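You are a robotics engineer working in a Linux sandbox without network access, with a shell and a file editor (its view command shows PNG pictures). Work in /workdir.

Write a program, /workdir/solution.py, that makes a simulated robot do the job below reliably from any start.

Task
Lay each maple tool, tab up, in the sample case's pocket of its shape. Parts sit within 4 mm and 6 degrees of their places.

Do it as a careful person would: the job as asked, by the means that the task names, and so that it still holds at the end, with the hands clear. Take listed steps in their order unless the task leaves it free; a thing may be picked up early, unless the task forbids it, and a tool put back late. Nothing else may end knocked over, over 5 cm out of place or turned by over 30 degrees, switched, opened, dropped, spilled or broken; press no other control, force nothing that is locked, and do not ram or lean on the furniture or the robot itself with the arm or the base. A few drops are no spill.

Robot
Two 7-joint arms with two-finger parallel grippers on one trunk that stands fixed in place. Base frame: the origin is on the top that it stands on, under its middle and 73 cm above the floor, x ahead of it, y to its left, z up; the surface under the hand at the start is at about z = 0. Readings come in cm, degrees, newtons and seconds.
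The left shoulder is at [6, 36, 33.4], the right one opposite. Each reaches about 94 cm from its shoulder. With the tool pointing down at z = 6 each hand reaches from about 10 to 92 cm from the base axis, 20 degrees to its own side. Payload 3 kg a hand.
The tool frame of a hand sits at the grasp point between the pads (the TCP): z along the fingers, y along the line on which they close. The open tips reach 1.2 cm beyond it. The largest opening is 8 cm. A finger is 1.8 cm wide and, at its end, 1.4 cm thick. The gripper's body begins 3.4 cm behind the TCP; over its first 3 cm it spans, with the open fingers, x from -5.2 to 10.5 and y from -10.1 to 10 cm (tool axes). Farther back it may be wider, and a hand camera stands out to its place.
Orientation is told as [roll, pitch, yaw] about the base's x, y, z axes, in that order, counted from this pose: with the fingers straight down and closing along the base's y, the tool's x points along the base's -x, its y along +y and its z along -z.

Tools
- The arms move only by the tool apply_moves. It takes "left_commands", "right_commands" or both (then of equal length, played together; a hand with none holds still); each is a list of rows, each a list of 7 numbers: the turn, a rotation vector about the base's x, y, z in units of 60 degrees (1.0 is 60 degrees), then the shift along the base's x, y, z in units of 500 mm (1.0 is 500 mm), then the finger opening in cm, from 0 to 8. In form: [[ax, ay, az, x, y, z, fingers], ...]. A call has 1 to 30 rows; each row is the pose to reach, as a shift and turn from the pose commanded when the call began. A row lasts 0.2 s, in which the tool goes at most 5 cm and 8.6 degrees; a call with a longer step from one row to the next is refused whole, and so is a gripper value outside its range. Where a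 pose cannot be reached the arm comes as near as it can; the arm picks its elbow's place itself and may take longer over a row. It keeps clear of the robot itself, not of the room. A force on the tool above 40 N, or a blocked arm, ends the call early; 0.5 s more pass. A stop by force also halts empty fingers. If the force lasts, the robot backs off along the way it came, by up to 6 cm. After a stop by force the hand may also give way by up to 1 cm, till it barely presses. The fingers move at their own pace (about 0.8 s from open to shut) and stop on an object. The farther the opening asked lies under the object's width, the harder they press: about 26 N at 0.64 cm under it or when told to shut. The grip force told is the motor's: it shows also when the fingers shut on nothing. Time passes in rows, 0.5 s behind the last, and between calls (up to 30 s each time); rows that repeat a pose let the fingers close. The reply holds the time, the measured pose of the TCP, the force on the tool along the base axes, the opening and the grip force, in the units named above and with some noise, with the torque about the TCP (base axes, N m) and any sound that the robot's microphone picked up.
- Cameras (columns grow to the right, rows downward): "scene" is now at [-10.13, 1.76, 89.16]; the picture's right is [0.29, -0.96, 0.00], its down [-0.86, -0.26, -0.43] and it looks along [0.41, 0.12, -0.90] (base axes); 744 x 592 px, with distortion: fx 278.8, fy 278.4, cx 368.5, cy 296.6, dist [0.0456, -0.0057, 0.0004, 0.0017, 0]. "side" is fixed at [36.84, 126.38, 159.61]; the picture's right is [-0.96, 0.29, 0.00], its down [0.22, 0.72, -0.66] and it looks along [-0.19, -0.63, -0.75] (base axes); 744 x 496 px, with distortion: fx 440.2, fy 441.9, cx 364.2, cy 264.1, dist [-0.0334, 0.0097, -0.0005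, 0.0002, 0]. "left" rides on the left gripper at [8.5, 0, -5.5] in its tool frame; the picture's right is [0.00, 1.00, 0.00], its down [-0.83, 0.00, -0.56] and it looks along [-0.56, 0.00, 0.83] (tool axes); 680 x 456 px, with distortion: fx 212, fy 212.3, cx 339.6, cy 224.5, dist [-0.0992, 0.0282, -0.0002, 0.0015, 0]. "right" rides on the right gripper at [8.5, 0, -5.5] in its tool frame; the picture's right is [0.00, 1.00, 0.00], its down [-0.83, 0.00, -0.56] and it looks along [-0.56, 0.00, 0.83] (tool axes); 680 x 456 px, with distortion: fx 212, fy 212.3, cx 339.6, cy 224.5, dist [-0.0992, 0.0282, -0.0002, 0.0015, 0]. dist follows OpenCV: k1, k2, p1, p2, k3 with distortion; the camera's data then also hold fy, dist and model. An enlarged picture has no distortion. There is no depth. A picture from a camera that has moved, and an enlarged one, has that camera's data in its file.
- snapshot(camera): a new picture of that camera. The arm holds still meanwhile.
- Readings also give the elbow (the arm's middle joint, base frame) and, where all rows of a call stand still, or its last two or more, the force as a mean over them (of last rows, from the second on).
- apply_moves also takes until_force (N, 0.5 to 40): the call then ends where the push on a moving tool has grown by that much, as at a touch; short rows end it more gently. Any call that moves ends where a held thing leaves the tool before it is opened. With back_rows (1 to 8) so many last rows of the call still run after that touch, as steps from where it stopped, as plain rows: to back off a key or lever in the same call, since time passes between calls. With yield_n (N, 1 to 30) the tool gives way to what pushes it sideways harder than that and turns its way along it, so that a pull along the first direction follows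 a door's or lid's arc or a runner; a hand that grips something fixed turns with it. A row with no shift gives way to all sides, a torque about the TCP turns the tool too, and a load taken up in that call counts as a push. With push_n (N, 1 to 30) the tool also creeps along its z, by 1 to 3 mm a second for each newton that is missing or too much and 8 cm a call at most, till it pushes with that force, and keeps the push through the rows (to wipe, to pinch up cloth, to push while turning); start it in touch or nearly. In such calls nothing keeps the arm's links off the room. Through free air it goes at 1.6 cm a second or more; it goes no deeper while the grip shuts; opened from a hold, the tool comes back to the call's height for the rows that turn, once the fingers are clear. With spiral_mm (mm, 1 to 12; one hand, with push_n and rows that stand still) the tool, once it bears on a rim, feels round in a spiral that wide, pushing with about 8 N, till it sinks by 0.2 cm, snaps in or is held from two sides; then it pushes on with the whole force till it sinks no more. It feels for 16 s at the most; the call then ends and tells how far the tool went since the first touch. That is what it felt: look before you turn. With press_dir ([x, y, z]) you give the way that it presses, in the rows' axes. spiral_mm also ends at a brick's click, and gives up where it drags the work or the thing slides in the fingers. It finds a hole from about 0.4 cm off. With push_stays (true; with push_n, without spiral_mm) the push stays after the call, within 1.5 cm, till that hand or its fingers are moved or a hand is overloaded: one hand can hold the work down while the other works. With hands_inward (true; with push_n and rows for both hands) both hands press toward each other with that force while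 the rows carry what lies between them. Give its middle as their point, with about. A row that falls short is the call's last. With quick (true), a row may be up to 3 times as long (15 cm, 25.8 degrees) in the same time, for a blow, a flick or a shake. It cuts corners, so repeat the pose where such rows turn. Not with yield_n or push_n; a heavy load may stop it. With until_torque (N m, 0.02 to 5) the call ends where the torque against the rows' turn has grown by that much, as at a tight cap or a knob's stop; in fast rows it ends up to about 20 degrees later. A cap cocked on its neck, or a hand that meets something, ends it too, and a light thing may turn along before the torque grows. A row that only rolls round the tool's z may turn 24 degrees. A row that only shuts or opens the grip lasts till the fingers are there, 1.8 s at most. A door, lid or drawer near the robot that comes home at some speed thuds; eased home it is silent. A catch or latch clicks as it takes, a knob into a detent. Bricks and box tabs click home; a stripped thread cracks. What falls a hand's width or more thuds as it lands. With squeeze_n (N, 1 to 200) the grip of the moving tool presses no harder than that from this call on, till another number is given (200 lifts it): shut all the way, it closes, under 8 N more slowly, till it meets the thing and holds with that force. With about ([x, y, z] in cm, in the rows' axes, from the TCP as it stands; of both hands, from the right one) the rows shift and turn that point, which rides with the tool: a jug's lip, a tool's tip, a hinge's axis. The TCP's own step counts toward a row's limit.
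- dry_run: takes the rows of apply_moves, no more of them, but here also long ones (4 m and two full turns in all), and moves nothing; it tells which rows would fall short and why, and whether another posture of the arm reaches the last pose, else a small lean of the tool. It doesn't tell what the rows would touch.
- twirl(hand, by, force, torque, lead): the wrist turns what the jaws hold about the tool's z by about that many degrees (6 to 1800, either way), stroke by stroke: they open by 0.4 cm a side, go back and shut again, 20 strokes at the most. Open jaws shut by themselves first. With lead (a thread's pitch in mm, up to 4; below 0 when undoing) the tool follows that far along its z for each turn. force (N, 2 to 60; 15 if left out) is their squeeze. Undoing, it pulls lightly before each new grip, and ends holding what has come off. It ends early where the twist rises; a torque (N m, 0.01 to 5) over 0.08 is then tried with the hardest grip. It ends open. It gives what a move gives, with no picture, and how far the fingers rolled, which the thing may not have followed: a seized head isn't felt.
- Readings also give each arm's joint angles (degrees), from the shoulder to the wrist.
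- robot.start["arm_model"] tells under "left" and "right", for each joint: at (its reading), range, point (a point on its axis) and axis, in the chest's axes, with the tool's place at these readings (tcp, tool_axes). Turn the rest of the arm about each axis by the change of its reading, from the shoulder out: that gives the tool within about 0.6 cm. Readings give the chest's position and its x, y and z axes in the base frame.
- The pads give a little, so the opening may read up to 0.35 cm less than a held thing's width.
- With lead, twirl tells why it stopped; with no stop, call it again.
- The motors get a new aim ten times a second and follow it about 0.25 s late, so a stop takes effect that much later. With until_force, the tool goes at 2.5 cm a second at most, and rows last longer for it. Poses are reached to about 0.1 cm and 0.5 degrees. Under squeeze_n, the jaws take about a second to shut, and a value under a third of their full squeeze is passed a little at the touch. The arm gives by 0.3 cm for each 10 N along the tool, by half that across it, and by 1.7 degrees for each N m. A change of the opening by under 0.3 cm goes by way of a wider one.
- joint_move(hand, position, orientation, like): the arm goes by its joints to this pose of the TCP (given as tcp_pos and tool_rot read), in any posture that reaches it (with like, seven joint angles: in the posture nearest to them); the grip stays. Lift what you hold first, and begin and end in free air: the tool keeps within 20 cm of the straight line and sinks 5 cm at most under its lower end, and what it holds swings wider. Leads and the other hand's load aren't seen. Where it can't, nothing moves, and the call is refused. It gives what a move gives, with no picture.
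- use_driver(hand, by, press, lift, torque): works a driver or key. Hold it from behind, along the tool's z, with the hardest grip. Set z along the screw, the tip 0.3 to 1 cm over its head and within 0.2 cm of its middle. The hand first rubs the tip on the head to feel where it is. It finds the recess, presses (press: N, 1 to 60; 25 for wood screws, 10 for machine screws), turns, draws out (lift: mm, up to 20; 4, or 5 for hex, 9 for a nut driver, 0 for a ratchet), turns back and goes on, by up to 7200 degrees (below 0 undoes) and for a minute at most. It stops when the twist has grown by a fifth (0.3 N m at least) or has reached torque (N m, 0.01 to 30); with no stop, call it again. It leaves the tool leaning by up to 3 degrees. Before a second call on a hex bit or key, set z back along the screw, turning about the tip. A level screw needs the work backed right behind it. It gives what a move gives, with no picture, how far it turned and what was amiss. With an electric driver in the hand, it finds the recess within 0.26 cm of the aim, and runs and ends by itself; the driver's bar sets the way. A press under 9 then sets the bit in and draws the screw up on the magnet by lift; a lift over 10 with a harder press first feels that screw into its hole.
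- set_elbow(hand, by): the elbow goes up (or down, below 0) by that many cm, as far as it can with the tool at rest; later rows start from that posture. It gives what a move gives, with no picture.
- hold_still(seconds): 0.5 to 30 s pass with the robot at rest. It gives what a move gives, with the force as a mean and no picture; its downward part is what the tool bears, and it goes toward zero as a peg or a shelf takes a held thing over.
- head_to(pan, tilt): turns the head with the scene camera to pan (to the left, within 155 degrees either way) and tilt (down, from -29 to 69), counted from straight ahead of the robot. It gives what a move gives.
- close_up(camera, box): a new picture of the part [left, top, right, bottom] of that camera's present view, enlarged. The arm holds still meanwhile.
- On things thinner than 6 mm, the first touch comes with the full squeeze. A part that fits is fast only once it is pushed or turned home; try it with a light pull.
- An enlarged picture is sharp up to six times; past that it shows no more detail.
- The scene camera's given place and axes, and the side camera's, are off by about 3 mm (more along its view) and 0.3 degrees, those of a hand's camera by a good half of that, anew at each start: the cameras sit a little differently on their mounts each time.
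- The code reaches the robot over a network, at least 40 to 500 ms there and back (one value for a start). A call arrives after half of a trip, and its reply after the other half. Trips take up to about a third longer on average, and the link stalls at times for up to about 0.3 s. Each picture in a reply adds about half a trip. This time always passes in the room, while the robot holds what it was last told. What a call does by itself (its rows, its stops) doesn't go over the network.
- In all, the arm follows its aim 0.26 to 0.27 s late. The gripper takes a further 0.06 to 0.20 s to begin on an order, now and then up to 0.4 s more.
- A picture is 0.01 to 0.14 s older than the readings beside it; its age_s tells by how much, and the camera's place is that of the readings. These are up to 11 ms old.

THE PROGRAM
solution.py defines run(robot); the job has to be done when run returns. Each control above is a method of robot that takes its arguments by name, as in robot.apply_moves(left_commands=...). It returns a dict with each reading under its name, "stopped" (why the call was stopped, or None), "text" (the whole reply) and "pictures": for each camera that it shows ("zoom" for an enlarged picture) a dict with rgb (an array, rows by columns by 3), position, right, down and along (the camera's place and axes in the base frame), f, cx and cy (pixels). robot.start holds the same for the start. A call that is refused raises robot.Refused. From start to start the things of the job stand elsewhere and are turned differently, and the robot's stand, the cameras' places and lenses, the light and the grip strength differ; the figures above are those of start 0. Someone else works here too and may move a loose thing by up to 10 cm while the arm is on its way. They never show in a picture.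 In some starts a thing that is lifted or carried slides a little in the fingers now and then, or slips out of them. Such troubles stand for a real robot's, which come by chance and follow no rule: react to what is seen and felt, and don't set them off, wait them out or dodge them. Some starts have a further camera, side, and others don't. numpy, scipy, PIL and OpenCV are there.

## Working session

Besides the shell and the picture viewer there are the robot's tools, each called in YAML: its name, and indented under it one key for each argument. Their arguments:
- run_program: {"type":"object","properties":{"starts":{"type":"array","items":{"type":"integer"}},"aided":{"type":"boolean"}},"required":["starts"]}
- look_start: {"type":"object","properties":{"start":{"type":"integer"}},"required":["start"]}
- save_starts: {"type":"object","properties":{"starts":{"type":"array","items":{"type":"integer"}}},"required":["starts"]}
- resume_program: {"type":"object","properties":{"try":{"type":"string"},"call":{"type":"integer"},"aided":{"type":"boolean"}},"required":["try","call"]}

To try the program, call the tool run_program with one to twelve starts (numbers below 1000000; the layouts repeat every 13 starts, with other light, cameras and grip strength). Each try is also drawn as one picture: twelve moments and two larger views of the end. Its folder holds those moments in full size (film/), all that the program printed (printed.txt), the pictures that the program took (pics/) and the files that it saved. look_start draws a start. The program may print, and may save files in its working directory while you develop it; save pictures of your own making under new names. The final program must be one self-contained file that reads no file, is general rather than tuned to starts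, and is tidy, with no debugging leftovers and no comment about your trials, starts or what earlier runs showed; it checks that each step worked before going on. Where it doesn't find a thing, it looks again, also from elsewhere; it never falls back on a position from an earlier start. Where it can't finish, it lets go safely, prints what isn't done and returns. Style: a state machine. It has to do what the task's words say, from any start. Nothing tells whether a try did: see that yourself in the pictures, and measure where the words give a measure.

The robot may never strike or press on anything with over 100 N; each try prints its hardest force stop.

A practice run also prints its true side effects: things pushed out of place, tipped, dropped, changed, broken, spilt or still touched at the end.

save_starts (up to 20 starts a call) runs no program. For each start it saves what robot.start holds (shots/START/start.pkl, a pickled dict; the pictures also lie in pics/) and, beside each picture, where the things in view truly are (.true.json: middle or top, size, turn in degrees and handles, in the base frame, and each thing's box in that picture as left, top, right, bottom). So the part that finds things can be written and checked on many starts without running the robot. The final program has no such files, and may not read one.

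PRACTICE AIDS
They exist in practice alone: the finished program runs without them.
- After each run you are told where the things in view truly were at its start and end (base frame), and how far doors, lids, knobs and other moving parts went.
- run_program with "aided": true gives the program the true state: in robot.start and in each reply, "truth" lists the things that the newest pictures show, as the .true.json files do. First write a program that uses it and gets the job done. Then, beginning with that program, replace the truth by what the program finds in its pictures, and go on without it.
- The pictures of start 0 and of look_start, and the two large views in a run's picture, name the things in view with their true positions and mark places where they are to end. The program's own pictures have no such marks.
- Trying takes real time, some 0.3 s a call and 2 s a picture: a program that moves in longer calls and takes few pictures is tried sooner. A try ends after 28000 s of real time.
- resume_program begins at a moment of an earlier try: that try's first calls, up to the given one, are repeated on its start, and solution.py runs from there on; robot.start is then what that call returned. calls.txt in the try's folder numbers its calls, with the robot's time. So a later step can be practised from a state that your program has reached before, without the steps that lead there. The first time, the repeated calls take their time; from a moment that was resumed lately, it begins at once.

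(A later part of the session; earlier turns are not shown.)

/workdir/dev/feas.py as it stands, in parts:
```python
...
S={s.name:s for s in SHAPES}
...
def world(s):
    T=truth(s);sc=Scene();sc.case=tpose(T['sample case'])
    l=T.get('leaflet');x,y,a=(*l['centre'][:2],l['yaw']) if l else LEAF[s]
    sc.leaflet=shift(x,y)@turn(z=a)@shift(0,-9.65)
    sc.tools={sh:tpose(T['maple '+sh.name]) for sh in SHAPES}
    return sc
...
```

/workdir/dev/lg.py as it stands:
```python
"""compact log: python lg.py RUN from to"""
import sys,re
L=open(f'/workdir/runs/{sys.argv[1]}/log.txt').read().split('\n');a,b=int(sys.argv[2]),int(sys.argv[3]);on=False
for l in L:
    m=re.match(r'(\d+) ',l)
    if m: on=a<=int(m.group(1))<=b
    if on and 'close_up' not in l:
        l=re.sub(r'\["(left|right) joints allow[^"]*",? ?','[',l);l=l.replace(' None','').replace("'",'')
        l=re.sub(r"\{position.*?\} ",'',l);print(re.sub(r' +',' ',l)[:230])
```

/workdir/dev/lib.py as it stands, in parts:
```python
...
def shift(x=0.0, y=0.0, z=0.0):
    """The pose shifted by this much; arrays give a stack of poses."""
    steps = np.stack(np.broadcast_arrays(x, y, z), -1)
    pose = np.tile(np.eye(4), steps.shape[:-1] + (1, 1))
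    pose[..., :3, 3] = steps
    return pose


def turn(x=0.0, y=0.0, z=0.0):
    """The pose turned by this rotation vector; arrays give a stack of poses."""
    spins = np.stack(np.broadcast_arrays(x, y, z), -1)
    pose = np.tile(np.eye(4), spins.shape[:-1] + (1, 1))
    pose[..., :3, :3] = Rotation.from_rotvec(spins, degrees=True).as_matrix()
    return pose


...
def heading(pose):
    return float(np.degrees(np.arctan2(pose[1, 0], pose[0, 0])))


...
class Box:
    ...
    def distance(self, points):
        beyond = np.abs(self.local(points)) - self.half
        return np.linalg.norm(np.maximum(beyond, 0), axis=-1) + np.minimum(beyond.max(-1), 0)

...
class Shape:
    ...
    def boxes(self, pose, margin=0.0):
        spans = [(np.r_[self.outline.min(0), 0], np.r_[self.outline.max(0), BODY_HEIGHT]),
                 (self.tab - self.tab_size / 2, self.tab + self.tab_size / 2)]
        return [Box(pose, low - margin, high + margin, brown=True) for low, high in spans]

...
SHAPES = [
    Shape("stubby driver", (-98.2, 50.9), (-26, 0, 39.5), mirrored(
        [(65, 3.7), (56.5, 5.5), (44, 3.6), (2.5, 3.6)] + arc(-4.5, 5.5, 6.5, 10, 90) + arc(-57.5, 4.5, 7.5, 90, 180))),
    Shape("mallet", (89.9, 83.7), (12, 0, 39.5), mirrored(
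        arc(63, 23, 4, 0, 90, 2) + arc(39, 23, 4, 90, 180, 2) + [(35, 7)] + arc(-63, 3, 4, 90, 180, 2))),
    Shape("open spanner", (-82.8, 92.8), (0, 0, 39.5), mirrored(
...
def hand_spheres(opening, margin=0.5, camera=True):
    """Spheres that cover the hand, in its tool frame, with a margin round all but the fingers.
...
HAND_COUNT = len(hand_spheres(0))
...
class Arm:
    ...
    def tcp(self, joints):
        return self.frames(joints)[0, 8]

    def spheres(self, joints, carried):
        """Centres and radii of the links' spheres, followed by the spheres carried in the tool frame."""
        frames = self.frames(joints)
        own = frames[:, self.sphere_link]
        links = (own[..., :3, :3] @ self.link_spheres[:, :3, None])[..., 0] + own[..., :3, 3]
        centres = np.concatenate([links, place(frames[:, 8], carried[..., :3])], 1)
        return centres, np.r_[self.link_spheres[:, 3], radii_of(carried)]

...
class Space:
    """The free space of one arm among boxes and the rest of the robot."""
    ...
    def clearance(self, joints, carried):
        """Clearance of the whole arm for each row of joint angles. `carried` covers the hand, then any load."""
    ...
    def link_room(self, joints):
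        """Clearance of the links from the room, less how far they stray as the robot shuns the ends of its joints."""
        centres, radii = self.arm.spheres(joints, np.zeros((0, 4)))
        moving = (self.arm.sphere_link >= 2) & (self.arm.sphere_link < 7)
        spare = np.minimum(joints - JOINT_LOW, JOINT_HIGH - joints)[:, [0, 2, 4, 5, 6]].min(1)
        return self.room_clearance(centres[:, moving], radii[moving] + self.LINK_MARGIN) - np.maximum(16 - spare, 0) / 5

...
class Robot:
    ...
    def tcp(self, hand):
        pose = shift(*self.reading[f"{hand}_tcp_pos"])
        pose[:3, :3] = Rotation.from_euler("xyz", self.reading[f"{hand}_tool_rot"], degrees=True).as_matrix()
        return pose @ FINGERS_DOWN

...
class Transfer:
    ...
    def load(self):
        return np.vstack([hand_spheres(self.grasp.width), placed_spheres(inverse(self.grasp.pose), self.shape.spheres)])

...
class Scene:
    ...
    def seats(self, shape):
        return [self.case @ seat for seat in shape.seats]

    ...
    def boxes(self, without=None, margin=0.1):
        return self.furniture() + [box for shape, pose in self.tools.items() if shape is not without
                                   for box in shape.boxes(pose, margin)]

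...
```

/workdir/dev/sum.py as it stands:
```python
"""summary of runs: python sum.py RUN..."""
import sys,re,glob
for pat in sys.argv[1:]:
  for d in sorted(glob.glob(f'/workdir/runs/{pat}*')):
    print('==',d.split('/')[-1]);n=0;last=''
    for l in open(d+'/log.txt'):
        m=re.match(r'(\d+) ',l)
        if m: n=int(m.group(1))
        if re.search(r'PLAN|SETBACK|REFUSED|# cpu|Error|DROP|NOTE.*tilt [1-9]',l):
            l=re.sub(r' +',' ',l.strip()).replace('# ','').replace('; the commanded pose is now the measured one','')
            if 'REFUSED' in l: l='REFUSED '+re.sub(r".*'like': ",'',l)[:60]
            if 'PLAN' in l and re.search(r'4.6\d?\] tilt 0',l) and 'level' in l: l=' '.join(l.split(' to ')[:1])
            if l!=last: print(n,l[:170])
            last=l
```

```bash
cd /workdir; cat src/20_arm.py; sed -n 95,192p src/10_shapes.py
```

```text
# ---------------------------------------------------------------- the arms

JOINT_LOW = np.array([-164.0, -90, -164, 6, -164, -33, -209])
JOINT_HIGH = np.array([164.0, 90, 164, 174, 164, 179, 119])
JOINT_SIGN = np.array([1.0, 1, 1, -1, 1, -1, 1])
JOINT_ZERO = np.array([0.0, 0, 0, 0, 0, 180, 45])
ROUTE_WEIGHTS = np.array([1.0, 1.2, 0.8, 1.0, 0.5, 0.6, 0.3])  # how much each joint sweeps
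POSTURE_SEEDS = [(0, -20), (0, 30), (-30, 30), (30, 30), (-40, -20), (40, -20), (-75, 30), (75, 30)]
LINKS = [turn(x=twist) @ shift(length, 0, rise) for length, rise, twist in
         [(0, 33.3, 0), (0, 0, -90), (0, 31.6, 90), (8.25, 0, 90), (-8.25, 38.4, -90), (0, 0, 90), (8.8, 0, 90)]]
FLANGE_TO_TCP = shift(z=20.7) @ turn(z=135)

# Spheres that cover the robot: x, y, z and radius in the frame of each link, of the hand and of the base.
LINK_SPHERES = [
    [(0, 0, 4, 6.5), (0, 0, 10, 6.3)],
    [(0, -7.5, 0, 6), (0, -3, 0, 6), (0, -3, -6, 6), (0, 0, -12, 6), (0, 0, -17, 6)],
    [(0, 0, 3, 6), (0, 0, 7.5, 6), (0, -6, 3, 6), (0, -12, 0, 6), (0, -17, 0, 6)],
    [(0, 0, -10, 6), (2, 1, -5, 5.5), (8, 6, 0, 5.5), (8, 2, 0, 5.5)],
    [(-8, 9.5, 0, 6), (-6, 5, 1, 5.8), (0, 0, 2, 5.5), (0, 0, 6, 5.5)],
    [(0, 0, -23, 6), (0, 4, -18, 5), (0, 7.5, -14, 3.6), (0, 8.5, -10, 3.5), (0, 9, -6, 3.7), (0, 7.5, 0, 5.5),
     (0, 5, 0, 5.5)],
    [(0, 0, 0, 5), (5, 0, 0, 5), (8.5, -1, 0, 5), (8.5, 3.5, 0, 5.2)],
    [(0, 0, 7, 4.9)]]
HAND_SPHERES = (
    [(0, y, z, 2.15) for y in np.linspace(-8.1, 8.1, 9) for z in (-5.4, -8.8)]
    + [(0, y, -7.1, 2.1) for y in (-8.1, 8.1)]
    + [(0, y, -7.0, r) for y, r in ((-5, 2.7), (-2, 3.2), (2, 3.2), (5, 2.7))]
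    + [(0, y, -12.3, 2.5) for y in (-8, -5, 5, 8)]
    + [(-3.9, y, z, 1.6) for y in (-0.7, 0.7) for z in (-5.4, -7.0)])
CAMERA_SPHERES = [(4, 0, -8.5, 1.2), (6.2, 0, -7.6, 1.2), (9.1, 0, -6.4, 2.3)]
FINGER_SPHERES = [(-0.3, 0.7, 0.55, 0.72), (0.3, 0.7, 0.55, 0.72), (0, 0.9, -0.3, 0.9), (0, 1.4, -1.4, 1.0),
                  (0, 1.7, -2.6, 1.15)]
STAND_SPHERES = np.array(
    [(0, 0, 2.5, 5), (-15, 0, 90, 9)] + [(-1 - 0.2 * rise, 0, 10 + rise, 3.0) for rise in range(0, 74, 4)]
    + [(x, side * 36 + y, z, r) for side in (-1, 1)
       for x, y, z, r in ((-1, 0, 5, 8), (2, 5, 1, 4.6), (2, -5, 1, 4.6), (-5, 3, 2, 4.8), (-5, -3, 2, 4.8))])
MAST_BRACKET = Box(np.eye(4), [-8, -2.8, 4], [7.2, 2.8, 10.6])


def hand_spheres(opening, margin=0.5, camera=True):
    """Spheres that cover the hand, in its tool frame, with a margin round all but the fingers.

    An array of openings gives a stack of such sets."""
    body = np.array(HAND_SPHERES + (CAMERA_SPHERES if camera else [])) + [0, 0, 0, margin]
    shut = np.vstack([body, FINGER_SPHERES, np.multiply(FINGER_SPHERES, [1, -1, 1, 1])])
    sides = np.r_[np.zeros(len(body)), np.repeat([1, -1], len(FINGER_SPHERES))]
    return shut + np.multiply.outer(opening, np.outer(sides, [0, 0.5, 0, 0]))


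HAND_COUNT = len(hand_spheres(0))


def placed_spheres(pose, spheres):
    return np.c_[place(pose, spheres[:, :3]), spheres[:, 3]]


def radii_of(spheres):
    return np.atleast_2d(spheres[..., 3])[0]


class Arm:
    """Kinematics of one arm; joint angles come as rows of seven. The left arm mirrors the right one."""

    def __init__(self, hand):
        self.hand = hand
        self.mirror = -1.0 if hand == "left" else 1.0
        self.base = np.diag([1, self.mirror, 1, 1]) @ shift(6, -36, 0.1)
        self.sphere_link = np.array([link for link, group in enumerate(LINK_SPHERES) for _ in group])
        self.link_spheres = np.array([sphere for group in LINK_SPHERES for sphere in group], float)

    def frames(self, joints):
        """Frames of the base, the seven links and the tool, for each row of joint angles."""
        angles = np.radians(np.atleast_2d(joints) * JOINT_SIGN + JOINT_ZERO)
        spins = np.tile(np.eye(4), angles.shape + (1, 1))
        spins[..., 0, 0] = spins[..., 1, 1] = np.cos(angles)
        spins[..., 1, 0] = np.sin(angles)
        spins[..., 0, 1] = -np.sin(angles)
        frames = np.empty((len(angles), 9, 4, 4))
        frames[:, 0] = self.base
        for i, link in enumerate(LINKS):
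            frames[:, i + 1] = frames[:, i] @ link @ spins[:, i]
        frames[:, 8] = frames[:, 7] @ FLANGE_TO_TCP
        frames[:, 8, :3, 1] *= self.mirror
        return frames

    def tcp(self, joints):
        return self.frames(joints)[0, 8]

    def spheres(self, joints, carried):
        """Centres and radii of the links' spheres, followed by the spheres carried in the tool frame."""
        frames = self.frames(joints)
        own = frames[:, self.sphere_link]
        links = (own[..., :3, :3] @ self.link_spheres[:, :3, None])[..., 0] + own[..., :3, 3]
        centres = np.concatenate([links, place(frames[:, 8], carried[..., :3])], 1)
        return centres, np.r_[self.link_spheres[:, 3], radii_of(carried)]

    def cover(self, joints, carried):
        """The spheres that cover the arm in one posture."""
        centres, radii = self.spheres(joints, carried)
        return np.c_[centres[0], radii]

    def solve(self, joints, goals, rounds, spare=0.0):
        """Least-motion inverse kinematics, as the robot does it. Gives the joints and which goals were met."""
        joints = np.array(joints, float)
        goals = np.broadcast_to(goals, (len(joints), 4, 4))
        free, met = np.ones_like(joints), np.zeros(len(joints), bool)
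        for _ in range(rounds):
            rows = np.flatnonzero(~met)
            if not len(rows):
                break
            frames = self.frames(joints[rows])
            tool = frames[:, 8]
            error = np.c_[(goals[rows, :3, 3] - tool[:, :3, 3]) / 30,
                          rotation_vectors(goals[rows, :3, :3] @ tool[:, :3, :3].transpose(0, 2, 1))]
            met[rows] = np.linalg.norm(error, axis=1) < 1e-3
            axes = frames[:, 1:8, :3, 2] * (JOINT_SIGN * self.mirror)[:, None]
            levers = np.cross(axes, tool[:, None, :3, 3] - frames[:, 1:8, :3, 3]) / 30
            columns = np.concatenate([levers, axes], 2) * free[rows, :, None]
            normal = columns.transpose(0, 2, 1) @ columns + 1e-3 * np.eye(6)
            step = np.degrees(columns @ np.linalg.solve(normal, error[..., None]))[..., 0]
            wanted = joints[rows] + step * np.minimum(1, 20 / (np.abs(step).max(1, keepdims=True) + 1e-9))
            joints[rows] = np.clip(wanted, JOINT_LOW + spare, JOINT_HIGH - spare)
            free[rows] = wanted == joints[rows]
        return joints, met

    def postures(self, goals, rng=None):
        """Different sets of joint angles that put the tool at the goals, and the index of each one's goal.

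        With `rng`, contorted ones are among them."""
        seeds, owners = [], []
        for index, local in enumerate(inverse(self.base) @ goals):
            bearing = np.degrees(np.arctan2(local[1, 3], local[0, 3]))
            roll = (bearing - heading(local) + 180 + 225) % 360 - 225
            for (swing, bend), wrap in itertools.product(POSTURE_SEEDS, (0, -360, 360)):
                if -260 < roll + wrap < 170:
                    seeds.append([bearing - swing, bend, swing, 130, 0, 60, roll + wrap])
                    owners.append(index)
        seeds, owners = np.reshape(seeds, (-1, 7)), np.array(owners, int)
        if rng:
            seeds = seeds + rng.normal(size=seeds.shape) * [20, 40, 40, 20, 60, 30, 60]
        seeds = np.clip(seeds, JOINT_LOW + 8, JOINT_HIGH - 8)
        joints, met = self.solve(seeds, goals[owners], 30, spare=4.0)
        return joints[met], owners[met]

    def follow(self, joints, poses):
        """Joint angles along a tool path for each first posture, and which of these paths can be followed."""
        trail, good = [np.atleast_2d(joints)], True
        for pose in poses:
            reached, met = self.solve(trail[-1], pose, 6)
            inside = np.minimum(reached - JOINT_LOW, JOINT_HIGH - reached).min(1) > 1.5
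            good = good & met & inside & (np.abs(reached - trail[-1]).max(1) < 15)
            trail.append(reached)
        return np.stack(trail, 1), good


ARMS = {hand: Arm(hand) for hand in HANDS}
PARKED = np.array([-80.0, -15, 0, 125, 0, 70, 0])


def other(hand):
    return HANDS[1 - HANDS.index(hand)]


def least_gaps(centres, radii, others, horizon=6.0):
    """For each row of spheres, the least distance between their surfaces and those of the others."""
    low, high = centres.min((0, 1), initial=np.inf), centres.max((0, 1), initial=-np.inf)
    beyond = np.maximum(np.maximum(low - others[:, :3], others[:, :3] - high), 0)
    others = others[np.linalg.norm(beyond, axis=1) < others[:, 3] + radii.max() + horizon]
    squares = (centres ** 2).sum(-1)[..., None] - 2 * centres @ others[:, :3].T + (others[:, :3] ** 2).sum(-1)
    return (np.sqrt(np.maximum(squares, 0)) - radii[:, None] - others[:, 3]).min((1, 2), initial=horizon)


class Space:
    """The free space of one arm among boxes and the rest of the robot."""

    LINK_MARGIN = 1.0
    STAND_MARGIN = 0.7
    ARM_MARGIN = 4.0  # the robot keeps its arms this far from each other and from themselves
    TIGHT, HORIZON = 0.4, 5.0

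    def __init__(self, hand, boxes, other_joints=PARKED):
        self.arm, self.bounds = ARMS[hand], [box for box in boxes if isinstance(box, Bounds)]
        self.boxes = [box for box in (*boxes, MAST_BRACKET) if box not in self.bounds]
        self.fellow = ARMS[other(hand)].cover(other_joints, hand_spheres(8)) + [0, 0, 0, 1.2]
        self.column = placed_spheres(self.arm.base, np.array(LINK_SPHERES[0]))

    def room_clearance(self, centres, radii):
        """For each row of spheres, the least distance to the table and the boxes."""
        nearest = np.minimum(centres[..., 2] - radii, self.HORIZON)
        low, high = (centres - radii[:, None]).min(1), (centres + radii[:, None]).max(1)
        for box in self.boxes:
            middle, reach = box.pose[:3, 3], box.extent + self.HORIZON
            rows = ((low < middle + reach) & (high > middle - reach)).all(1)
            if rows.any():
                near = rows[:, None] & (centres[..., 2] - radii < middle[2] + reach[2])
                nearest[near] = np.minimum(nearest[near], box.distance(centres[near]) - radii[near.nonzero()[1]])
        return nearest.min(1)

    def robot_clearance(self, centres, radii, margins):
        """For each row of spheres, the least distance to the stand, the other arm and this arm's own column."""
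        arms = least_gaps(centres, radii + margins, np.vstack([self.fellow, self.column]))
        return np.minimum(arms, least_gaps(centres, radii + self.STAND_MARGIN, STAND_SPHERES))

    def spheres_clearance(self, centres, radii):
        return np.minimum(self.room_clearance(centres, radii), self.robot_clearance(centres, radii, self.ARM_MARGIN))

    def hand_clearance(self, poses, hand):
        """Clearance of the hand alone at these poses."""
        return self.spheres_clearance(place(poses, hand[..., :3]), radii_of(hand))

    def clearance(self, joints, carried):
        """Clearance of the whole arm for each row of joint angles. `carried` covers the hand, then any load."""
        centres, radii = self.arm.spheres(joints, carried)
        link = np.r_[self.arm.sphere_link, 8 + (np.arange(carried.shape[-2]) >= HAND_COUNT)]
        margins = np.where(link < 9, self.ARM_MARGIN, self.STAND_MARGIN)
        moving, lower, outer, inner = link >= 2, link >= 3, link >= 5, (link == 1) | (link == 2)
        room = self.room_clearance(centres[:, moving], (radii + self.LINK_MARGIN * (link < 7))[moving])
        robot = self.robot_clearance(centres[:, lower], radii[lower], margins[lower])
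        a, b = centres[:, outer], centres[:, inner]
        squares = (a ** 2).sum(-1)[:, :, None] - 2 * a @ b.transpose(0, 2, 1) + (b ** 2).sum(-1)[:, None]
        own = (np.sqrt(np.maximum(squares, 0)) - (radii + margins)[outer][:, None] - radii[inner]).min((1, 2))
        within = [-bounds.distance(centres[:, link == 9].mean(1)) for bounds in self.bounds if link[-1] == 9]
        return np.min([room, robot, own, *within], 0)

    def link_room(self, joints):
        """Clearance of the links from the room, less how far they stray as the robot shuns the ends of its joints."""
        centres, radii = self.arm.spheres(joints, np.zeros((0, 4)))
        moving = (self.arm.sphere_link >= 2) & (self.arm.sphere_link < 7)
        spare = np.minimum(joints - JOINT_LOW, JOINT_HIGH - joints)[:, [0, 2, 4, 5, 6]].min(1)
        return self.room_clearance(centres[:, moving], radii[moving] + self.LINK_MARGIN) - np.maximum(16 - spare, 0) / 5

    def room_along(self, joints, poses, carried):
        """The arm's clearance at each pose of a tool path that begins in this posture; below zero if out of reach."""
        trails, good = self.arm.follow(joints, poses)
        return self.clearance(trails[0, 1:], carried) if good[0] else np.full(len(poses), -self.HORIZON)

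    def way_out(self, joints, carried, rng):
        """Postures that lead in small steps out of a tight spot, as far from everything as can be."""
        trails, least = joints[None, None], self.clearance(joints, carried)
        for _ in range(40 if least[0] < self.TIGHT else 0):
            parents = rng.integers(len(trails), size=280)
            last, vigour = trails[parents, -1], rng.random((len(parents), 1))
            change = vigour * rng.normal(size=(len(parents), 13))
            goals = self.arm.frames(last)[:, 8] @ turn(*2 * change[:, :3].T)
            goals[:, :3, 3] += change[:, 3:6] / 2 + rng.permutation(vigour) * UP
            reached, met = self.arm.solve(last + 2 * change[:, 6:], goals, 6, spare=3.0)
            room = np.where(met, self.clearance(reached, carried), -self.HORIZON)
            least = np.minimum(least[parents], room)
            away = np.linalg.norm(goals[:, :3, 3] - self.arm.tcp(joints)[:3, 3], axis=1)
            best = np.argsort(-4 * least - room - 0.15 * away)[:24]
            trails, least = np.concatenate([trails[parents[best]], reached[best, None]], 1), least[best]
            if room[best[0]] > 3 * self.TIGHT:
                return [*trails[0, :-1:2], trails[0, -1]]
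        return [joints]

    def route(self, start, goal, carried, rng):
        """Postures joined by free straight lines in joint space, or None."""
        first, last = (self.way_out(end, carried, rng) for end in (start, goal))
        middle = self.open_route(first[-1], last[-1], carried, rng)
        return middle and first[:-1] + middle + last[-2::-1]

    def open_route(self, start, goal, carried, rng, margin=2.5, effort=400):
        """A route that keeps the margin, except near its ends; or None."""
        ends = np.array([start, goal])
        end_margins = np.minimum(self.clearance(ends, carried) - 0.3, margin)

        def free_share(a, b):
            line = np.linspace(a, b, int(np.abs(b - a).max() / 2.5) + 2)
            away = np.abs(line[:, None] - ends).max(-1)
            needed = np.minimum((end_margins + 0.06 * np.maximum(away - 4, 0)).min(1), margin)
            blocked = self.clearance(line, carried) < needed
            return (blocked.argmax() - 1) / (len(line) - 1) if blocked.any() else 1.0

        def grow(tree, aim):
            nodes, parents = tree
            index = int(np.linalg.norm((np.array(nodes) - aim) * ROUTE_WEIGHTS, axis=1).argmin())
            share = free_share(nodes[index], aim)
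            if share > 0:
                nodes.append(nodes[index] + (aim - nodes[index]) * (1 if share == 1 else 0.8 * share))
                parents.append(index)
            return share

        def branch(tree):
            index, nodes = len(tree[0]) - 1, []
            while index is not None:
                nodes.append(tree[0][index])
                index = tree[1][index]
            return nodes

        if free_share(*ends) == 1:
            return list(ends)
        trees = [([end], [None]) for end in ends]
        for attempt in range(effort):
            this, that = trees[attempt % 2], trees[1 - attempt % 2]
            middle = ends[0] + (ends[1] - ends[0]) * rng.random() if attempt % 4 < 2 else ends[attempt % 2]
            aim = middle + rng.normal(size=7) * min(12 + attempt / 4, 45)
            if grow(this, np.clip(aim, JOINT_LOW + 4, JOINT_HIGH - 4)) > 0 and grow(that, this[0][-1]) == 1:
                return shortened(branch(trees[0])[::-1] + branch(trees[1])[1:], free_share, rng)
        return None


def shortened(path, free_share, rng):
    """The path with its detours cut and needless corners left out."""
    for _ in range(24):
        if len(path) > 2:
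            i, j = sorted(rng.choice(len(path) - 1, 2, replace=False))
            a, b = (path[k] + (path[k + 1] - path[k]) * rng.random() for k in (i, j))
            if free_share(a, b) == 1:
                path = path[:i + 1] + [a, b] + path[j + 1:]
    kept, i = [path[0]], 0
    while i < len(path) - 1:
        i = next(j for j in range(len(path) - 1, i, -1) if j == i + 1 or free_share(path[i], path[j]) == 1)
        kept.append(path[i])
    return kept
        """The pose that the tool topples into when it is let go on the table."""
        levers = self.corners - self.balance
        agility = np.linalg.inv(np.sum(levers ** 2) * np.eye(3) - levers.T @ levers)
        for step in np.geomspace(1.5, 0.1, 600) if slant(pose) > 2 else ():
            foot = (levers @ pose[2, :3]).argmin()
            spin = turn(*step * unit(agility @ np.cross(levers[foot], pose[2, :3])))
            pose = pose @ shift(*self.corners[foot]) @ spin @ shift(*-self.corners[foot])
        return self.grounded(pose)

    def add_prism(self, loops, heights):
        faces = [[], []]
        for loop in loops:
            points, directions = along_outline(loop, EDGE_SPACING)
            for face, height in zip(faces, heights):
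                face.append(len(self.corners) + np.arange(len(loop)))
                self.corners = np.vstack([self.corners, np.insert(loop, 2, height, 1)])
                self.add_edges(np.insert(points, 2, height, 1), np.insert(directions, 2, 0, 1))
            low, high = faces[0][-1], faces[1][-1]
            self.walls = np.vstack([self.walls, np.c_[low, np.roll(low, 1), np.roll(high, 1), high]])
            sides = unit(np.roll(loop, -1, 0) - loop)
            sharp = loop[(sides * np.roll(sides, 1, 0)).sum(1) < 0.75]
            levels = np.arange(heights[0] + 0.2, heights[1], 0.3)
            uprights = np.array([(*corner, level) for corner in sharp for level in levels])
            self.add_edges(uprights.reshape(-1, 3), np.tile(UP, (len(uprights), 1)))
        self.faces += faces

    def add_edges(self, points, directions):
        self.edge_points = np.vstack([self.edge_points, points])
        self.edge_directions = np.vstack([self.edge_directions, directions])


SHAPES = [
    Shape("stubby driver", (-98.2, 50.9), (-26, 0, 39.5), mirrored(
        [(65, 3.7), (56.5, 5.5), (44, 3.6), (2.5, 3.6)] + arc(-4.5, 5.5, 6.5, 10, 90) + arc(-57.5, 4.5, 7.5, 90, 180))),
    Shape("mallet", (89.9, 83.7), (12, 0, 39.5), mirrored(
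        arc(63, 23, 4, 0, 90, 2) + arc(39, 23, 4, 90, 180, 2) + [(35, 7)] + arc(-63, 3, 4, 90, 180, 2))),
    Shape("open spanner", (-82.8, 92.8), (0, 0, 39.5), mirrored(
        [(58.5, 0), (62, 6), (76, 6.2)] + arc(63.3, 0, 14.3, 40, 150) + arc(-59.7, 0, 18.7, 22.5, 140)
        + [(-76, 8.8), (-57.5, 8.5), (-52.3, 0)])),
    Shape("ring spanner", (-99.1, 10.9), (0, 0, 39.5), mirrored(
        arc(51, 0, 11.5, 0, 148) + arc(-47, 0, 15.4, 23, 180)), [ring(-47, 9, 6), ring(51, 6.5, 6)]),
    Shape("pliers", (100, 19.8), (6, 0, 31), mirrored(
        [(63, 2.8), (31.5, 12.3), (15.8, 14.1), (0, 10.4), (-39.5, 21.4), (-63, 21), (-63, 12.2), (-42, 11.3),
         (-17, 0)])),
    Shape("tape measure", (0.3, 30), (-3.6, 0, 26),
          arc(-4.5, 0, 21, 10, 265) + [(25.4, -21), (25.4, -16), (16.8, -15.5)]),
    Shape("magnifier", (-110.1, -39), (14.5, 0, 32.5), mirrored(
        arc(47, 3, 4, 0, 90, 2) + arc(-28, 0, 23, 18, 180)), [ring(-28, 16.5)]),
    Shape("plumb bob", (-3.5, -15.1), (-5.5, 0, 29), mirrored(
        [(36.4, 1.2), (10.4, 9.6), (-23, 9.6), (-26.5, 5.5), (-36.3, 4.7)])),
    Shape("clamp", (4.9, -60.9), (-7, 18.5, 35),
          arc(12.5, 16.5, 8.5, 0, 90) + arc(-26.5, 16.5, 8.5, 90, 180) + arc(-27, -15, 8, 180, 270)
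          + [(-24, -23), (-24, 11.5), (9.5, 11.5), (9.5, -11), (-5, -11), (-5, -17), (9.5, -17), (10, -23),
             (16.5, -22.2), (20.5, -17), (29, -17), (29, -25), (35, -25), (35, -3.5), (29, -3.5), (29, -11),
             (21.3, -11)]),
    Shape("dusting brush", (105, -22.2), (-23, 0, 30), mirrored(
        [(55, 10.3), (33.5, 8.2), (18.4, 8.2), (8, 4.3), (-31.4, 6), (-55, 4.1)])),
    Shape("pocket level", (88.9, -89), (0, 0, 30), mirrored([(38, 10), (-38, 10)]),
          [ring(-27.5, 5.5, 12), ring(27.5, 5.5, 12)], reversible=True),
    Shape("angle key", (-105.3, -86.8), (1.7, 10, 34),
          [(41.4, 5), (31.5, 15.1)] + arc(-36.2, 9.9, 5.2, 90, 270, 6) + [(27.5, 4.7), (31, 1)]
          + arc(36.2, -9.9, 5.2, 180, 360, 6)),
    Shape("try square", (107.9, -70), (13, 17, 39.5), [(50, 27), (-50, 27), (-50, 7), (31, 7), (31, -27), (50, -27)]),
]


# The case's frame is on the table under its middle: x runs along the hinge to the right, y toward the hinge.
CASE_HALF, CASE_HEIGHT, CASE_RIM = np.array([18.0, 13.1]), 6.4, 1.0
LID_HINGE = shift(0, 13.5, 6.5) @ turn(x=-12)
TABLE_LOW, TABLE_HIGH = np.array([-68.0, -40.0]), np.array([68.0, 45.0])

# The leaflet's frame is on the table under the middle of its board's lower edge, with y pointing away from the reader.
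LEAFLET_BOARD, LEAFLET_HALF_WIDTH, LEAFLET_LENGTH, LEAFLET_DEPTH = turn(x=-29.5), 21.0, 30.5, 19.3


def case_boxes(case):
    """The foam, the latch, the four walls, the lid and its handle."""
    (x, y), rim = CASE_HALF, CASE_RIM
    base = [([-x, -y, 0], [x, y, FOAM_TOP]), ([-3, -y - 3.2, 0], [3, -y, 5.8]),
            ([-x, -y, 0], [x, rim - y, CASE_HEIGHT]), ([-x, y - rim, 0], [x, y + 1, CASE_HEIGHT]),
            ([-x, -y, 0], [rim - x, y, CASE_HEIGHT]), ([x - rim, -y, 0], [x, y, CASE_HEIGHT])]
    lid = [([-x, 0, 0], [x, 4.4, 26.8]), ([-5.8, 4.4, 11.6], [5.8, 8.2, 14.2])]
    return [Box(case, *span) for span in base] + [Box(case @ LID_HINGE, *span, brown=True) for span in lid]


def leaflet_boxes(leaflet):
    """The board, the foot and the wedge between them."""
    half, board = LEAFLET_HALF_WIDTH, leaflet @ LEAFLET_BOARD
    return [Box(board, [-half, -0.1, 0], [half, 0.6, LEAFLET_LENGTH], brown=True),
            Box(leaflet, [-half, 0, 0], [half, LEAFLET_DEPTH, 0.6]),
            Box(board, [-14, 0, 0], [14, 7, 28]), Box(leaflet, [-14, 8, 0], [14, LEAFLET_DEPTH, 13])]


def leaflet_rim():
    """Points on the rim of the leaflet's board, and the rim's direction there."""
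    half, length = LEAFLET_HALF_WIDTH, LEAFLET_LENGTH
    outline = along_outline(np.array([(-half, 0.2), (-half, length), (half, length), (half, 0.2)]), 0.4)
    return np.hstack([place(LEAFLET_BOARD, np.insert(part, 1, 0, 1)) for part in outline])
```

```bash
cd /workdir/dev; for r in $(ls ../runs | grep -E "_start(1|14)$"); do [ -f ../runs/$r/log.txt ] && (echo $r; python sum.py $r | grep -i -A1 "PLAN dusting" | cut -c1-170); done; python lg.py 027_start40 596 604 | cut -c1-260; grep -n "BODY_HEIGHT.*=" ../src/*.py | head -3; python ov.py 027_start40 125 127
```

```text
011_start1
014_start14
015_start14
016_start14
017_start14
018_start14
019_start14
020_start14
021_start14
022_start14
556 PLAN dusting brush right w 0.8 gcost 13.4 slant 33 to [ 38.21 -38.97 0. ] [ 108. -93. -104. 120. -63. 67. -104.] JOINTS cpu 64.2
574 SETBACK approach the right arm found no way to [ 56. -24. 6.]
593 PLAN dusting brush right w 0.8 gcost 13.3 slant 34 to [ 38.95 -52.85 0. ] [ -70. 89. 75. 119. -60. 66. -102.] JOINTS cpu 61.8
604 SETBACK approach the right arm found no way to [ 56. -24. 6.]
618 PLAN dusting brush right w 0.8 gcost 15.0 slant 34 to [ 37.09 -48.44 0. ] [ 108. -95. -104. 120. -65. 67. -103.] JOINTS cpu 71.4
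641 SETBACK approach the right arm found no way to [ 56. -23. 6.]
659 PLAN dusting brush right w 0.8 gcost 13.1 slant 34 to [ 35.27 -59.82 0. ] [ 108. -94. -103. 119. -64. 70. -102.] JOINTS cpu 78.5
669 SETBACK approach the right arm found no way to [ 56. -24. 6.]
681 PLAN dusting brush right w 2.1 gcost 15.7 slant 8 to [ 40.42 -48.07 0. ] [ 109. -81. -103. 125. -80. 74. -127.] JOINTS cpu 74.3
753 cpu 709.61929567
023_start14
72 PLAN dusting brush right w 2.0 gcost 14.6 slant 12 to [ 43.97 -60.03 0. ] [ 119. -51. -119. 130. -51. 47. -64.] JOINTS cpu 74.1
114 PLAN dusting brush right w 0.8 gcost 2.5 slant 30 to [ 30.3 -20.5 4.64] [-17. 25. -7. 126. -20. 54. -25.] level cpu 1.1
140 cpu 90.667445701
596 1318.0 joint_move right -> [55.59, -29.77, 5.82] [-7.7, -9.2, 177.8] [108.6, -81.3, -102.9, 124.4, -77.6, 73.9, -128.7] 7.51 [1.0, -0.2, -0.1] 
 # fit dusting brush view 161 ag 0.91 seen 0.87 moved [-0.03 0.02 -0. 0. 0. -0.26] err [-0.19 -0.08 -0. 0. 0. 0.62] tilt 0
 # STATE grasp dusting brush
dry right {rows: 3, last: [-0.18, -0.07, -0.12, -0.08, -0.03, -0.01, 7.51]} every row is in reach
598 1319.7 apply_moves right {rows: 1, last: [-0.18, -0.07, -0.12, -0.17, 0.16, -1.43, 7.51]} -> [55.42, -29.53, 4.33] [-7.6, -9.2, 178.0] [109.2, -81.9, -104.7, 124.2, -79.0, 72.7, -128.4] 7.51 [0.9, 0.9, -1.3] []
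599 1321.5 apply_moves right {rows: 5, last: [-0.08, -0.08, -0.34, -0.14, 0.21, -2.06, 7.51], until_force: 6.0} -> [55.28, -29.45, 2.33] [-7.1, -9.1, 177.4] [110.2, -82.5, -107.1, 123.6, -81.0, 71.2, -127.5] 7.51 [-0.8, 0.6, 0.3] 
600 1323.2 apply_moves right {rows: 2, last: [0.0, 0.0, 0.0, 0.0, 0.0, 0.0, 0.0]} -> [55.4, -29.43, 2.68] [-7.4, -8.7, 177.4] [110.0, -82.4, -106.7, 123.8, -80.9, 71.0, -127.5] 0.0 [3.5, 0.1, 8.3] []
601 1325.5 apply_moves right {rows: 2, last: [0.0, 0.0, 0.0, 0.0, 0.0, 0.0, 7.51]} -> [55.4, -29.43, 2.68] [-7.4, -8.7, 177.4] [110.0, -82.3, -106.7, 123.8, -80.9, 71.0, -127.5] 7.51 [-0.3, -0.2, -1.2] []
602 1326.9 apply_moves right {rows: 3, last: [0.14, 0.41, 0.23, 0.11, -0.37, 3.13, 7.51]} -> [55.41, -29.82, 5.51] [-7.3, -9.1, 177.4] [108.7, -80.5, -103.6, 124.7, -77.6, 73.0, -128.1] 7.51 [0.4, -0.3, 0.0] []
 # SETBACK grasp the fingers did not get hold of the dusting brush
 # STATE recover dusting brush
 # STATE let_go dusting brush
603 snapshot right {} -> 
 # fit dusting brush view 163 ag 0.96 seen 0.91 moved [ 0.01 -0.23 -0. 0. 0. -6.37] err [-0.15 -0.01 -0. 0. 0. -0.37] tilt 0
 # NOTE dusting brush [ 53.65 -24.21 -0. ] tilt 0 true tilt 0 dist 0.16
 # missing [] puzzles []
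 # STATE survey 
../src/10_shapes.py:5:BODY_HEIGHT, TAB_TOP, TAB_THICKNESS = 1.5, 3.5, 0.8
../src/50_plan.py:73:    sides = shift(x, y, rng.uniform(0.25, BODY_HEIGHT - 0.25, count)) @ turn(z=spin)
```

View /workdir/v/a.png

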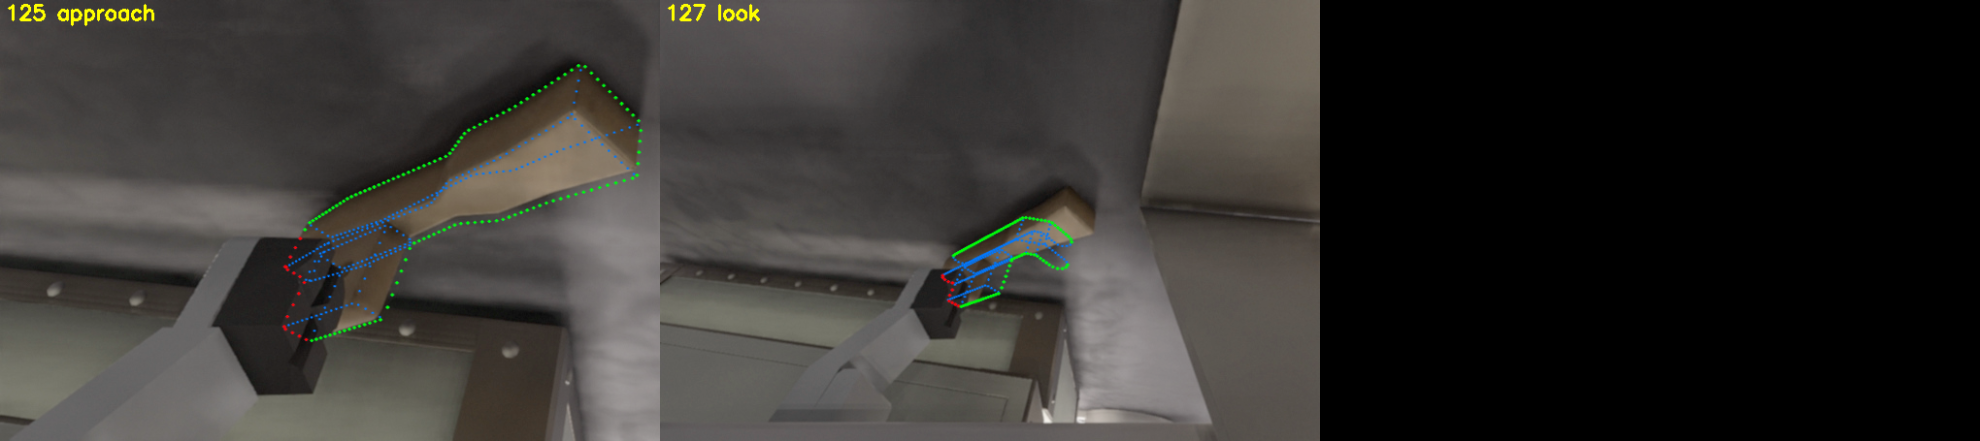

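```bash
cd /workdir/dev; python lg.py 023_start14 84 98 | cut -c1-215; python lg.py 026_start27 562 572 | cut -c1-215; grep "rim " ../runs/027_start40/log.txt | awk '$3>100 && $3<400' | tail -4 | cut -c1-150; python - <<'E'
import pickle,numpy as np
from lib import *
for r in ('027_start40','026_start27'):
    O=pickle.load(open(f'/workdir/runs/{r}/out.pkl','rb'))
    print(r,{(tuple(o['leaflet'][:2,3].round(2)),round(heading(o['leaflet']),1)) for o in O if o['leaflet'] is not None},O[-1]['truth'].get('leaflet'))
E
```

```text
84 1248.2 joint_move right -> [59.72, -30.1, 18.34] [1.5, -13.5, 107.8] [110.4, -48.5, -102.1, 122.5, -41.5, 58.1, -76.4] 7.94 [-0.2, 0.0, 0.3] 
85 1249.2 joint_move right -> [58.94, -30.13, 17.72] [0.8, -12.6, 105.2] [108.9, -48.0, -101.8, 125.2, -43.5, 55.5, -72.5] 7.94 [-0.4, -0.5, 0.9] 
86 1250.3 joint_move right -> [57.8, -29.9, 15.85] [2.2, -12.7, 104.0] [109.5, -48.2, -103.7, 126.9, -44.4, 54.1, -70.8] 7.94 [-0.4, -0.6, -1.1] 
87 1251.3 joint_move right -> [56.97, -30.28, 13.61] [3.9, -13.0, 103.2] [110.1, -50.6, -105.8, 127.3, -46.8, 54.4, -69.4] 7.94 [-0.2, 0.2, -0.1] 
88 1252.3 joint_move right -> [56.16, -29.58, 11.87] [6.1, -14.3, 100.2] [111.7, -51.8, -108.1, 127.7, -46.5, 53.4, -66.9] 7.94 [-0.3, -0.3, 0.1] 
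89 1253.4 joint_move right -> [55.76, -29.75, 10.46] [4.5, -14.0, 101.5] [111.8, -52.1, -109.9, 129.2, -49.2, 50.5, -66.9] 7.94 [-0.2, -0.3, 0.3] 
90 1254.5 joint_move right -> [54.96, -29.5, 8.52] [6.0, -12.6, 100.7] [115.4, -50.0, -114.0, 129.7, -48.6, 48.3, -66.0] 7.94 [0.2, 0.3, -0.6] 
91 1255.6 joint_move right -> [54.83, -29.56, 6.83] [5.3, -11.5, 100.6] [117.2, -50.3, -116.8, 130.0, -51.5, 45.8, -64.0] 7.94 [-0.3, 0.1, 0.4] 
92 1256.6 joint_move right -> [54.01, -29.47, 5.41] [7.3, -11.8, 100.2] [118.3, -51.5, -118.4, 129.8, -51.6, 46.5, -63.9] 7.94 [-0.6, -0.2, 0.6] 
 # fit dusting brush view 21 ag 0.94 seen 1.00 moved [-0.09 0.04 -0. 0. -0. 0.28] err [-0.08 0.07 -0. 0. -0. 0.21] tilt 0
 # STATE grasp dusting brush
dry right {rows: 3, last: [-0.1, 0.31, 0.37, -0.12, 0.07, 0.04, 7.91]} every row is in reach
94 1258.3 apply_moves right {rows: 1, last: [-0.1, 0.31, 0.37, -0.29, 0.09, -1.23, 7.91]} -> [53.74, -29.32, 4.2] [8.0, -11.5, 100.5] [119.9, -52.5, -120.1, 129.2, -52.7, 46.4, -63.5] 7.94 [0.1, 0.7, 0.2] []
95 1259.9 apply_moves right {rows: 4, last: [0.32, -0.31, -0.08, -0.28, -0.04, -1.91, 7.91], until_force: 6.0} -> [53.48, -29.37, 2.31] [7.8, -11.9, 100.6] [121.1, -54.2, -122.6, 128.9, -54.9, 44.6, -62.9] 7.94 [0.6
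96 1261.7 apply_moves right {rows: 2, last: [0.0, 0.0, 0.0, 0.0, 0.0, 0.0, 0.0]} -> [53.49, -29.39, 2.26] [7.8, -11.8, 100.7] [121.2, -54.2, -122.7, 128.8, -55.0, 44.5, -62.8] 1.89 [-0.9, 0.2, 0.1] []
 # fit dusting brush view 22 SINK ag 0.10 seen 0.97 moved [-0. -0. 0.15 -0. 0. -0. ] err [ 0.22 0.22 0.12 -1.88 7.24 -4.93] tilt 7
 # fit dusting brush view 22 ag 0.92 seen 0.90 moved [-0.57 0.02 -0. 0. -0. 4.95] err [-0.35 0.24 -0.03 -2.19 7.15 0.01] tilt 7
 # fit dusting brush view 22 ag 0.92 seen 0.91 moved [-0.68 0.35 -0. 0. 0. -3.24] err [-0.3 0.38 -0.07 -1.12 4.87 -0.45] tilt 7
 # fit dusting brush view 22 ag 0.73 seen 0.91 moved [ -0.78 0.46 -0. 0. 0. -11.47] err [-0.23 0.4 -0.08 -0.38 2.48 -0.97] tilt 7
 # fit dusting brush view 22 ag 0.51 seen 0.92 moved [ -0.9 0.36 -0. 0. 0. -18.77] err [-0.18 0.33 -0.05 0. -0. -0.56] tilt 7
98 1263.6 apply_moves right {rows: 3, last: [-0.01, -0.17, -0.24, 0.4, -0.01, 3.19, 0.0]} -> [53.82, -29.42, 5.49] [7.6, -11.9, 100.4] [117.9, -51.8, -117.9, 129.9, -51.8, 47.0, -63.9] 1.89 [-0.3, 0.1, -0.6] []
 # STATE carry dusting brush
562 1140.7 joint_move right -> [56.03, -28.19, 5.36] [0.7, 16.3, -79.4] [-57.4, 47.4, 55.8, 131.3, -45.5, 31.8, 111.0] 4.53 [-0.1, 0.2, 0.3] 
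563 1141.7 joint_move right -> [55.32, -28.61, 4.01] [-2.5, 14.2, -80.0] [-54.8, 47.1, 53.5, 130.4, -45.7, 34.0, 112.0] 4.53 [-0.1, 0.4, 0.3] 
 # fit dusting brush view 129 ag 0.79 seen 1.00 moved [-0.17 -0.06 -0. -0. 0. 2.39] err [-0.11 -0. -0. 0. 0. 1.37] tilt 0
 # STATE grasp dusting brush
dry right {rows: 3, last: [0.13, -0.08, 2.46, -0.06, 0.09, -0.04, 4.53]} every row is in reach
565 1143.1 apply_moves right {rows: 1, last: [0.13, -0.08, 2.46, -0.1, 0.12, -0.85, 4.53]} -> [55.19, -28.47, 3.13] [-2.3, 14.7, -77.7] [-54.1, 48.5, 52.6, 129.9, -46.5, 34.0, 110.0] 4.53 [0.7, -0.9, 0.3] []
566 1144.5 apply_moves right {rows: 3, last: [-0.39, 0.0, 0.21, -0.03, 0.03, -1.2, 4.53], until_force: 6.0} -> [55.22, -28.57, 1.96] [-2.3, 14.0, -77.4] [-48.7, 45.9, 47.3, 129.8, -42.0, 30.4, 106.9] 4.53 [-1.0, -0.
567 1146.0 apply_moves right {rows: 2, last: [0.0, 0.0, 0.0, 0.0, 0.0, 0.0, 0.0]} -> [55.22, -28.39, 1.93] [-2.3, 14.2, -77.2] [-48.6, 46.0, 47.3, 129.8, -42.0, 30.3, 106.8] 1.84 [0.7, 1.6, 0.6] [the right forearm l
 # fit dusting brush view 130 SINK ag 0.36 seen 0.95 moved [-0. -0. -0.4 -0. 0. -0. ] err [ 0.19 -0.24 -0.4 -0.6 2.24 -3.92] tilt 1
 # fit dusting brush view 130 ag 0.91 seen 0.96 moved [-0.3 0.16 -0. 0. -0. 3.46] err [-0.1 -0.08 0. -0.67 2.22 -0.46] tilt 1
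 # fit dusting brush view 130 ag 0.94 seen 0.96 moved [ 0.51 0.42 -0. 0. -0. -8.16] err [-0.08 -0.07 0.01 -0.22 1.14 -0.44] tilt 1
 # fit dusting brush view 130 ag 0.95 seen 0.96 moved [ 1.23 0.92 -0. 0. 0. -19.6 ] err [-0.07 0.02 -0. 0. 0. -0.23] tilt 1
569 1147.5 apply_moves right {rows: 2, last: [0.09, 0.11, -0.29, 0.04, -0.13, 2.04, 0.0]} -> [55.25, -28.5, 3.92] [-2.3, 14.2, -77.2] [-49.1, 42.2, 48.7, 131.2, -36.5, 30.8, 103.6] 1.84 [0.8, -0.2, 0.4] []
 # STATE carry dusting brush
570 1151.0 joint_move right -> [56.19, -28.48, 5.34] [2.9, 16.0, -77.6] [-50.3, 40.0, 49.0, 133.4, -33.1, 24.5, 100.9] 1.84 [0.3, -0.4, -1.2] 
571 1152.2 joint_move right -> [56.87, -28.24, 7.02] [4.3, 17.5, -78.4] [-53.9, 40.2, 52.8, 133.6, -32.5, 24.8, 101.2] 1.84 [1.3, 1.0, -0.3] 
572 1153.3 joint_move right -> [57.13, -28.32, 8.82] [4.8, 17.7, -79.6] [-56.3, 38.4, 55.7, 134.4, -30.3, 25.4, 101.1] 1.84 [-0.5, 0.4, -0.7] 
   # rim 362 [ 54.82 -53.27  -0.  ] -92.43 mount [ 0. -0. -0.  0.  0. -0.] 0.95
   # rim 362 [ 54.84 -53.28  -0.  ] -92.46 mount [ 0. -0. -0.  0.  0. -0.] 0.95
   # rim 362 [ 54.84 -53.26  -0.  ] -92.48 mount [ 0. -0. -0.  0.  0. -0.] 0.95
   # rim 362 [ 54.85 -53.26  -0.  ] -92.52 mount [ 0. -0. -0.  0.  0. -0.] 0.95
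027_start40 {((np.float64(54.82), np.float64(-53.27)), -92.4), ((np.float64(56.45), np.float64(-54.35)), -91.3), ((np.float64(54.85), np.float64(-53.26)), -92.5), ((np.float64(54.84), np.float64(-53.28)), -92.5), ((np.float64(54.84), np.float64(-53.26)), -92.5)} {'name': 'leaflet', 'centre': [64.4, -53.7, 13.3], 'size': [42.0, 19.3, 26.5], 'yaw': -93.0, 'tilt': 0, 'foot_top_z': [0.0, 26.5]}
026_start27 {((np.float64(54.9), np.float64(-53.24)), -92.6), ((np.float64(54.84), np.float64(-53.26)), -92.4), ((np.float64(55.1), np.float64(-54.46)), -92.4), ((np.float64(55.1), np.float64(-54.45)), -92.4)} {'name': 'leaflet', 'centre': [64.5, -53.6, 13.3], 'size': [42.0, 19.3, 26.5], 'yaw': -93.0, 'tilt': 0, 'foot_top_z': [0.0, 26.5]}
```

```bash
cd /workdir/dev; export OMP_NUM_THREADS=1 OPENBLAS_NUM_THREADS=1; cat > n1.py <<'E'
from feas import *
import lib
sc=world(1);sh=S['dusting brush'];sc.leaflet=shift(54.84,-53.26)@turn(z=-92.45)
for o in SHAPES:
    if o is not sh: sc.tools[o]=sc.seats(o)[0]
sp=Space('right',sc.boxes(without=sh))
def parts(q,op):
    q=np.array([q],float);c,r=sp.arm.spheres(q,hand_spheres(op));link=np.r_[sp.arm.sphere_link,np.full(HAND_COUNT,8)]
    out=[]
    for k in range(2,9):
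        m=link==k;d=np.array([b.distance(c[0,m])-r[m] for b in sp.boxes[:13]]);i=np.unravel_index(d.argmin(),d.shape);out.append(f'L{k}:{d.min():.1f}(box{i[0]},s{i[1]})')
    print(sp.arm.tcp(q[0])[:3,3],*out,'link_room',sp.link_room(q).round(2),'cl',sp.clearance(q,hand_spheres(op)).round(2))
if __name__=='__main__':
  parts([121.1,-54.2,-122.6,128.9,-54.9,44.6,-62.9],7.9)
  parts([118.3,-51.5,-118.4,129.8,-51.6,46.5,-63.9],7.9)
  parts([-48.7,45.9,47.3,129.8,-42.0,30.4,106.9],4.5)
  parts([-54.8,47.1,53.5,130.4,-45.7,34.0,112.0],4.5)
  parts([109.8,-83.1,-106.1,123.8,-81.5,72.4,-128.2],8)
  parts([109.1,-83.7,-105.2,123.8,-81.3,72.6,-128.9],7)
  parts([110.2,-82.5,-107.1,123.6,-81.0,71.2,-127.5],7.5)
E
python n1.py
```

```text
[ 53.4 -29.3   2.3] L2:26.8(box2,s0) L3:34.1(box6,s2) L4:25.8(box6,s0) L5:0.8(box6,s5) L6:0.8(box6,s2) L7:0.1(box6,s0) L8:-0.3(box6,s22) link_room [-0.2] cl [-0.3]
[ 54.  -29.5   5.4] L2:26.8(box2,s0) L3:35.8(box6,s2) L4:27.0(box6,s0) L5:0.9(box6,s5) L6:0.7(box6,s2) L7:0.0(box6,s0) L8:-0.3(box6,s31) link_room [-0.2] cl [-0.3]
[ 55.2 -28.5   2. ] L2:22.3(box2,s1) L3:31.3(box6,s2) L4:22.7(box6,s0) L5:-0.6(box6,s5) L6:1.0(box6,s2) L7:0.6(box6,s0) L8:-0.5(box9,s30) link_room [-2.3] cl [-1.6]
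[ 55.3 -28.6   4. ] L2:22.2(box2,s1) L3:33.5(box6,s2) L4:24.8(box6,s0) L5:0.3(box6,s5) L6:1.0(box6,s2) L7:0.4(box6,s0) L8:-0.4(box9,s27) link_room [-2.5] cl [-0.7]
[ 55.4 -29.5   2.8] L2:26.8(box2,s0) L3:35.3(box2,s0) L4:25.7(box9,s0) L5:1.1(box6,s5) L6:0.9(box6,s2) L7:0.8(box6,s0) L8:-0.2(box6,s28) link_room [-0.1] cl [-0.2]
[ 55.7 -29.6   3.5] L2:26.8(box2,s0) L3:35.3(box2,s0) L4:25.8(box9,s0) L5:1.4(box6,s5) L6:1.2(box6,s2) L7:1.0(box6,s0) L8:0.0(box6,s28) link_room [0.2] cl [0.]
[ 55.3 -29.5   2.3] L2:26.8(box2,s0) L3:35.4(box2,s0) L4:25.6(box9,s0) L5:1.1(box6,s5) L6:1.0(box6,s2) L7:0.9(box6,s0) L8:-0.2(box6,s28) link_room [0.] cl [-0.2]
```

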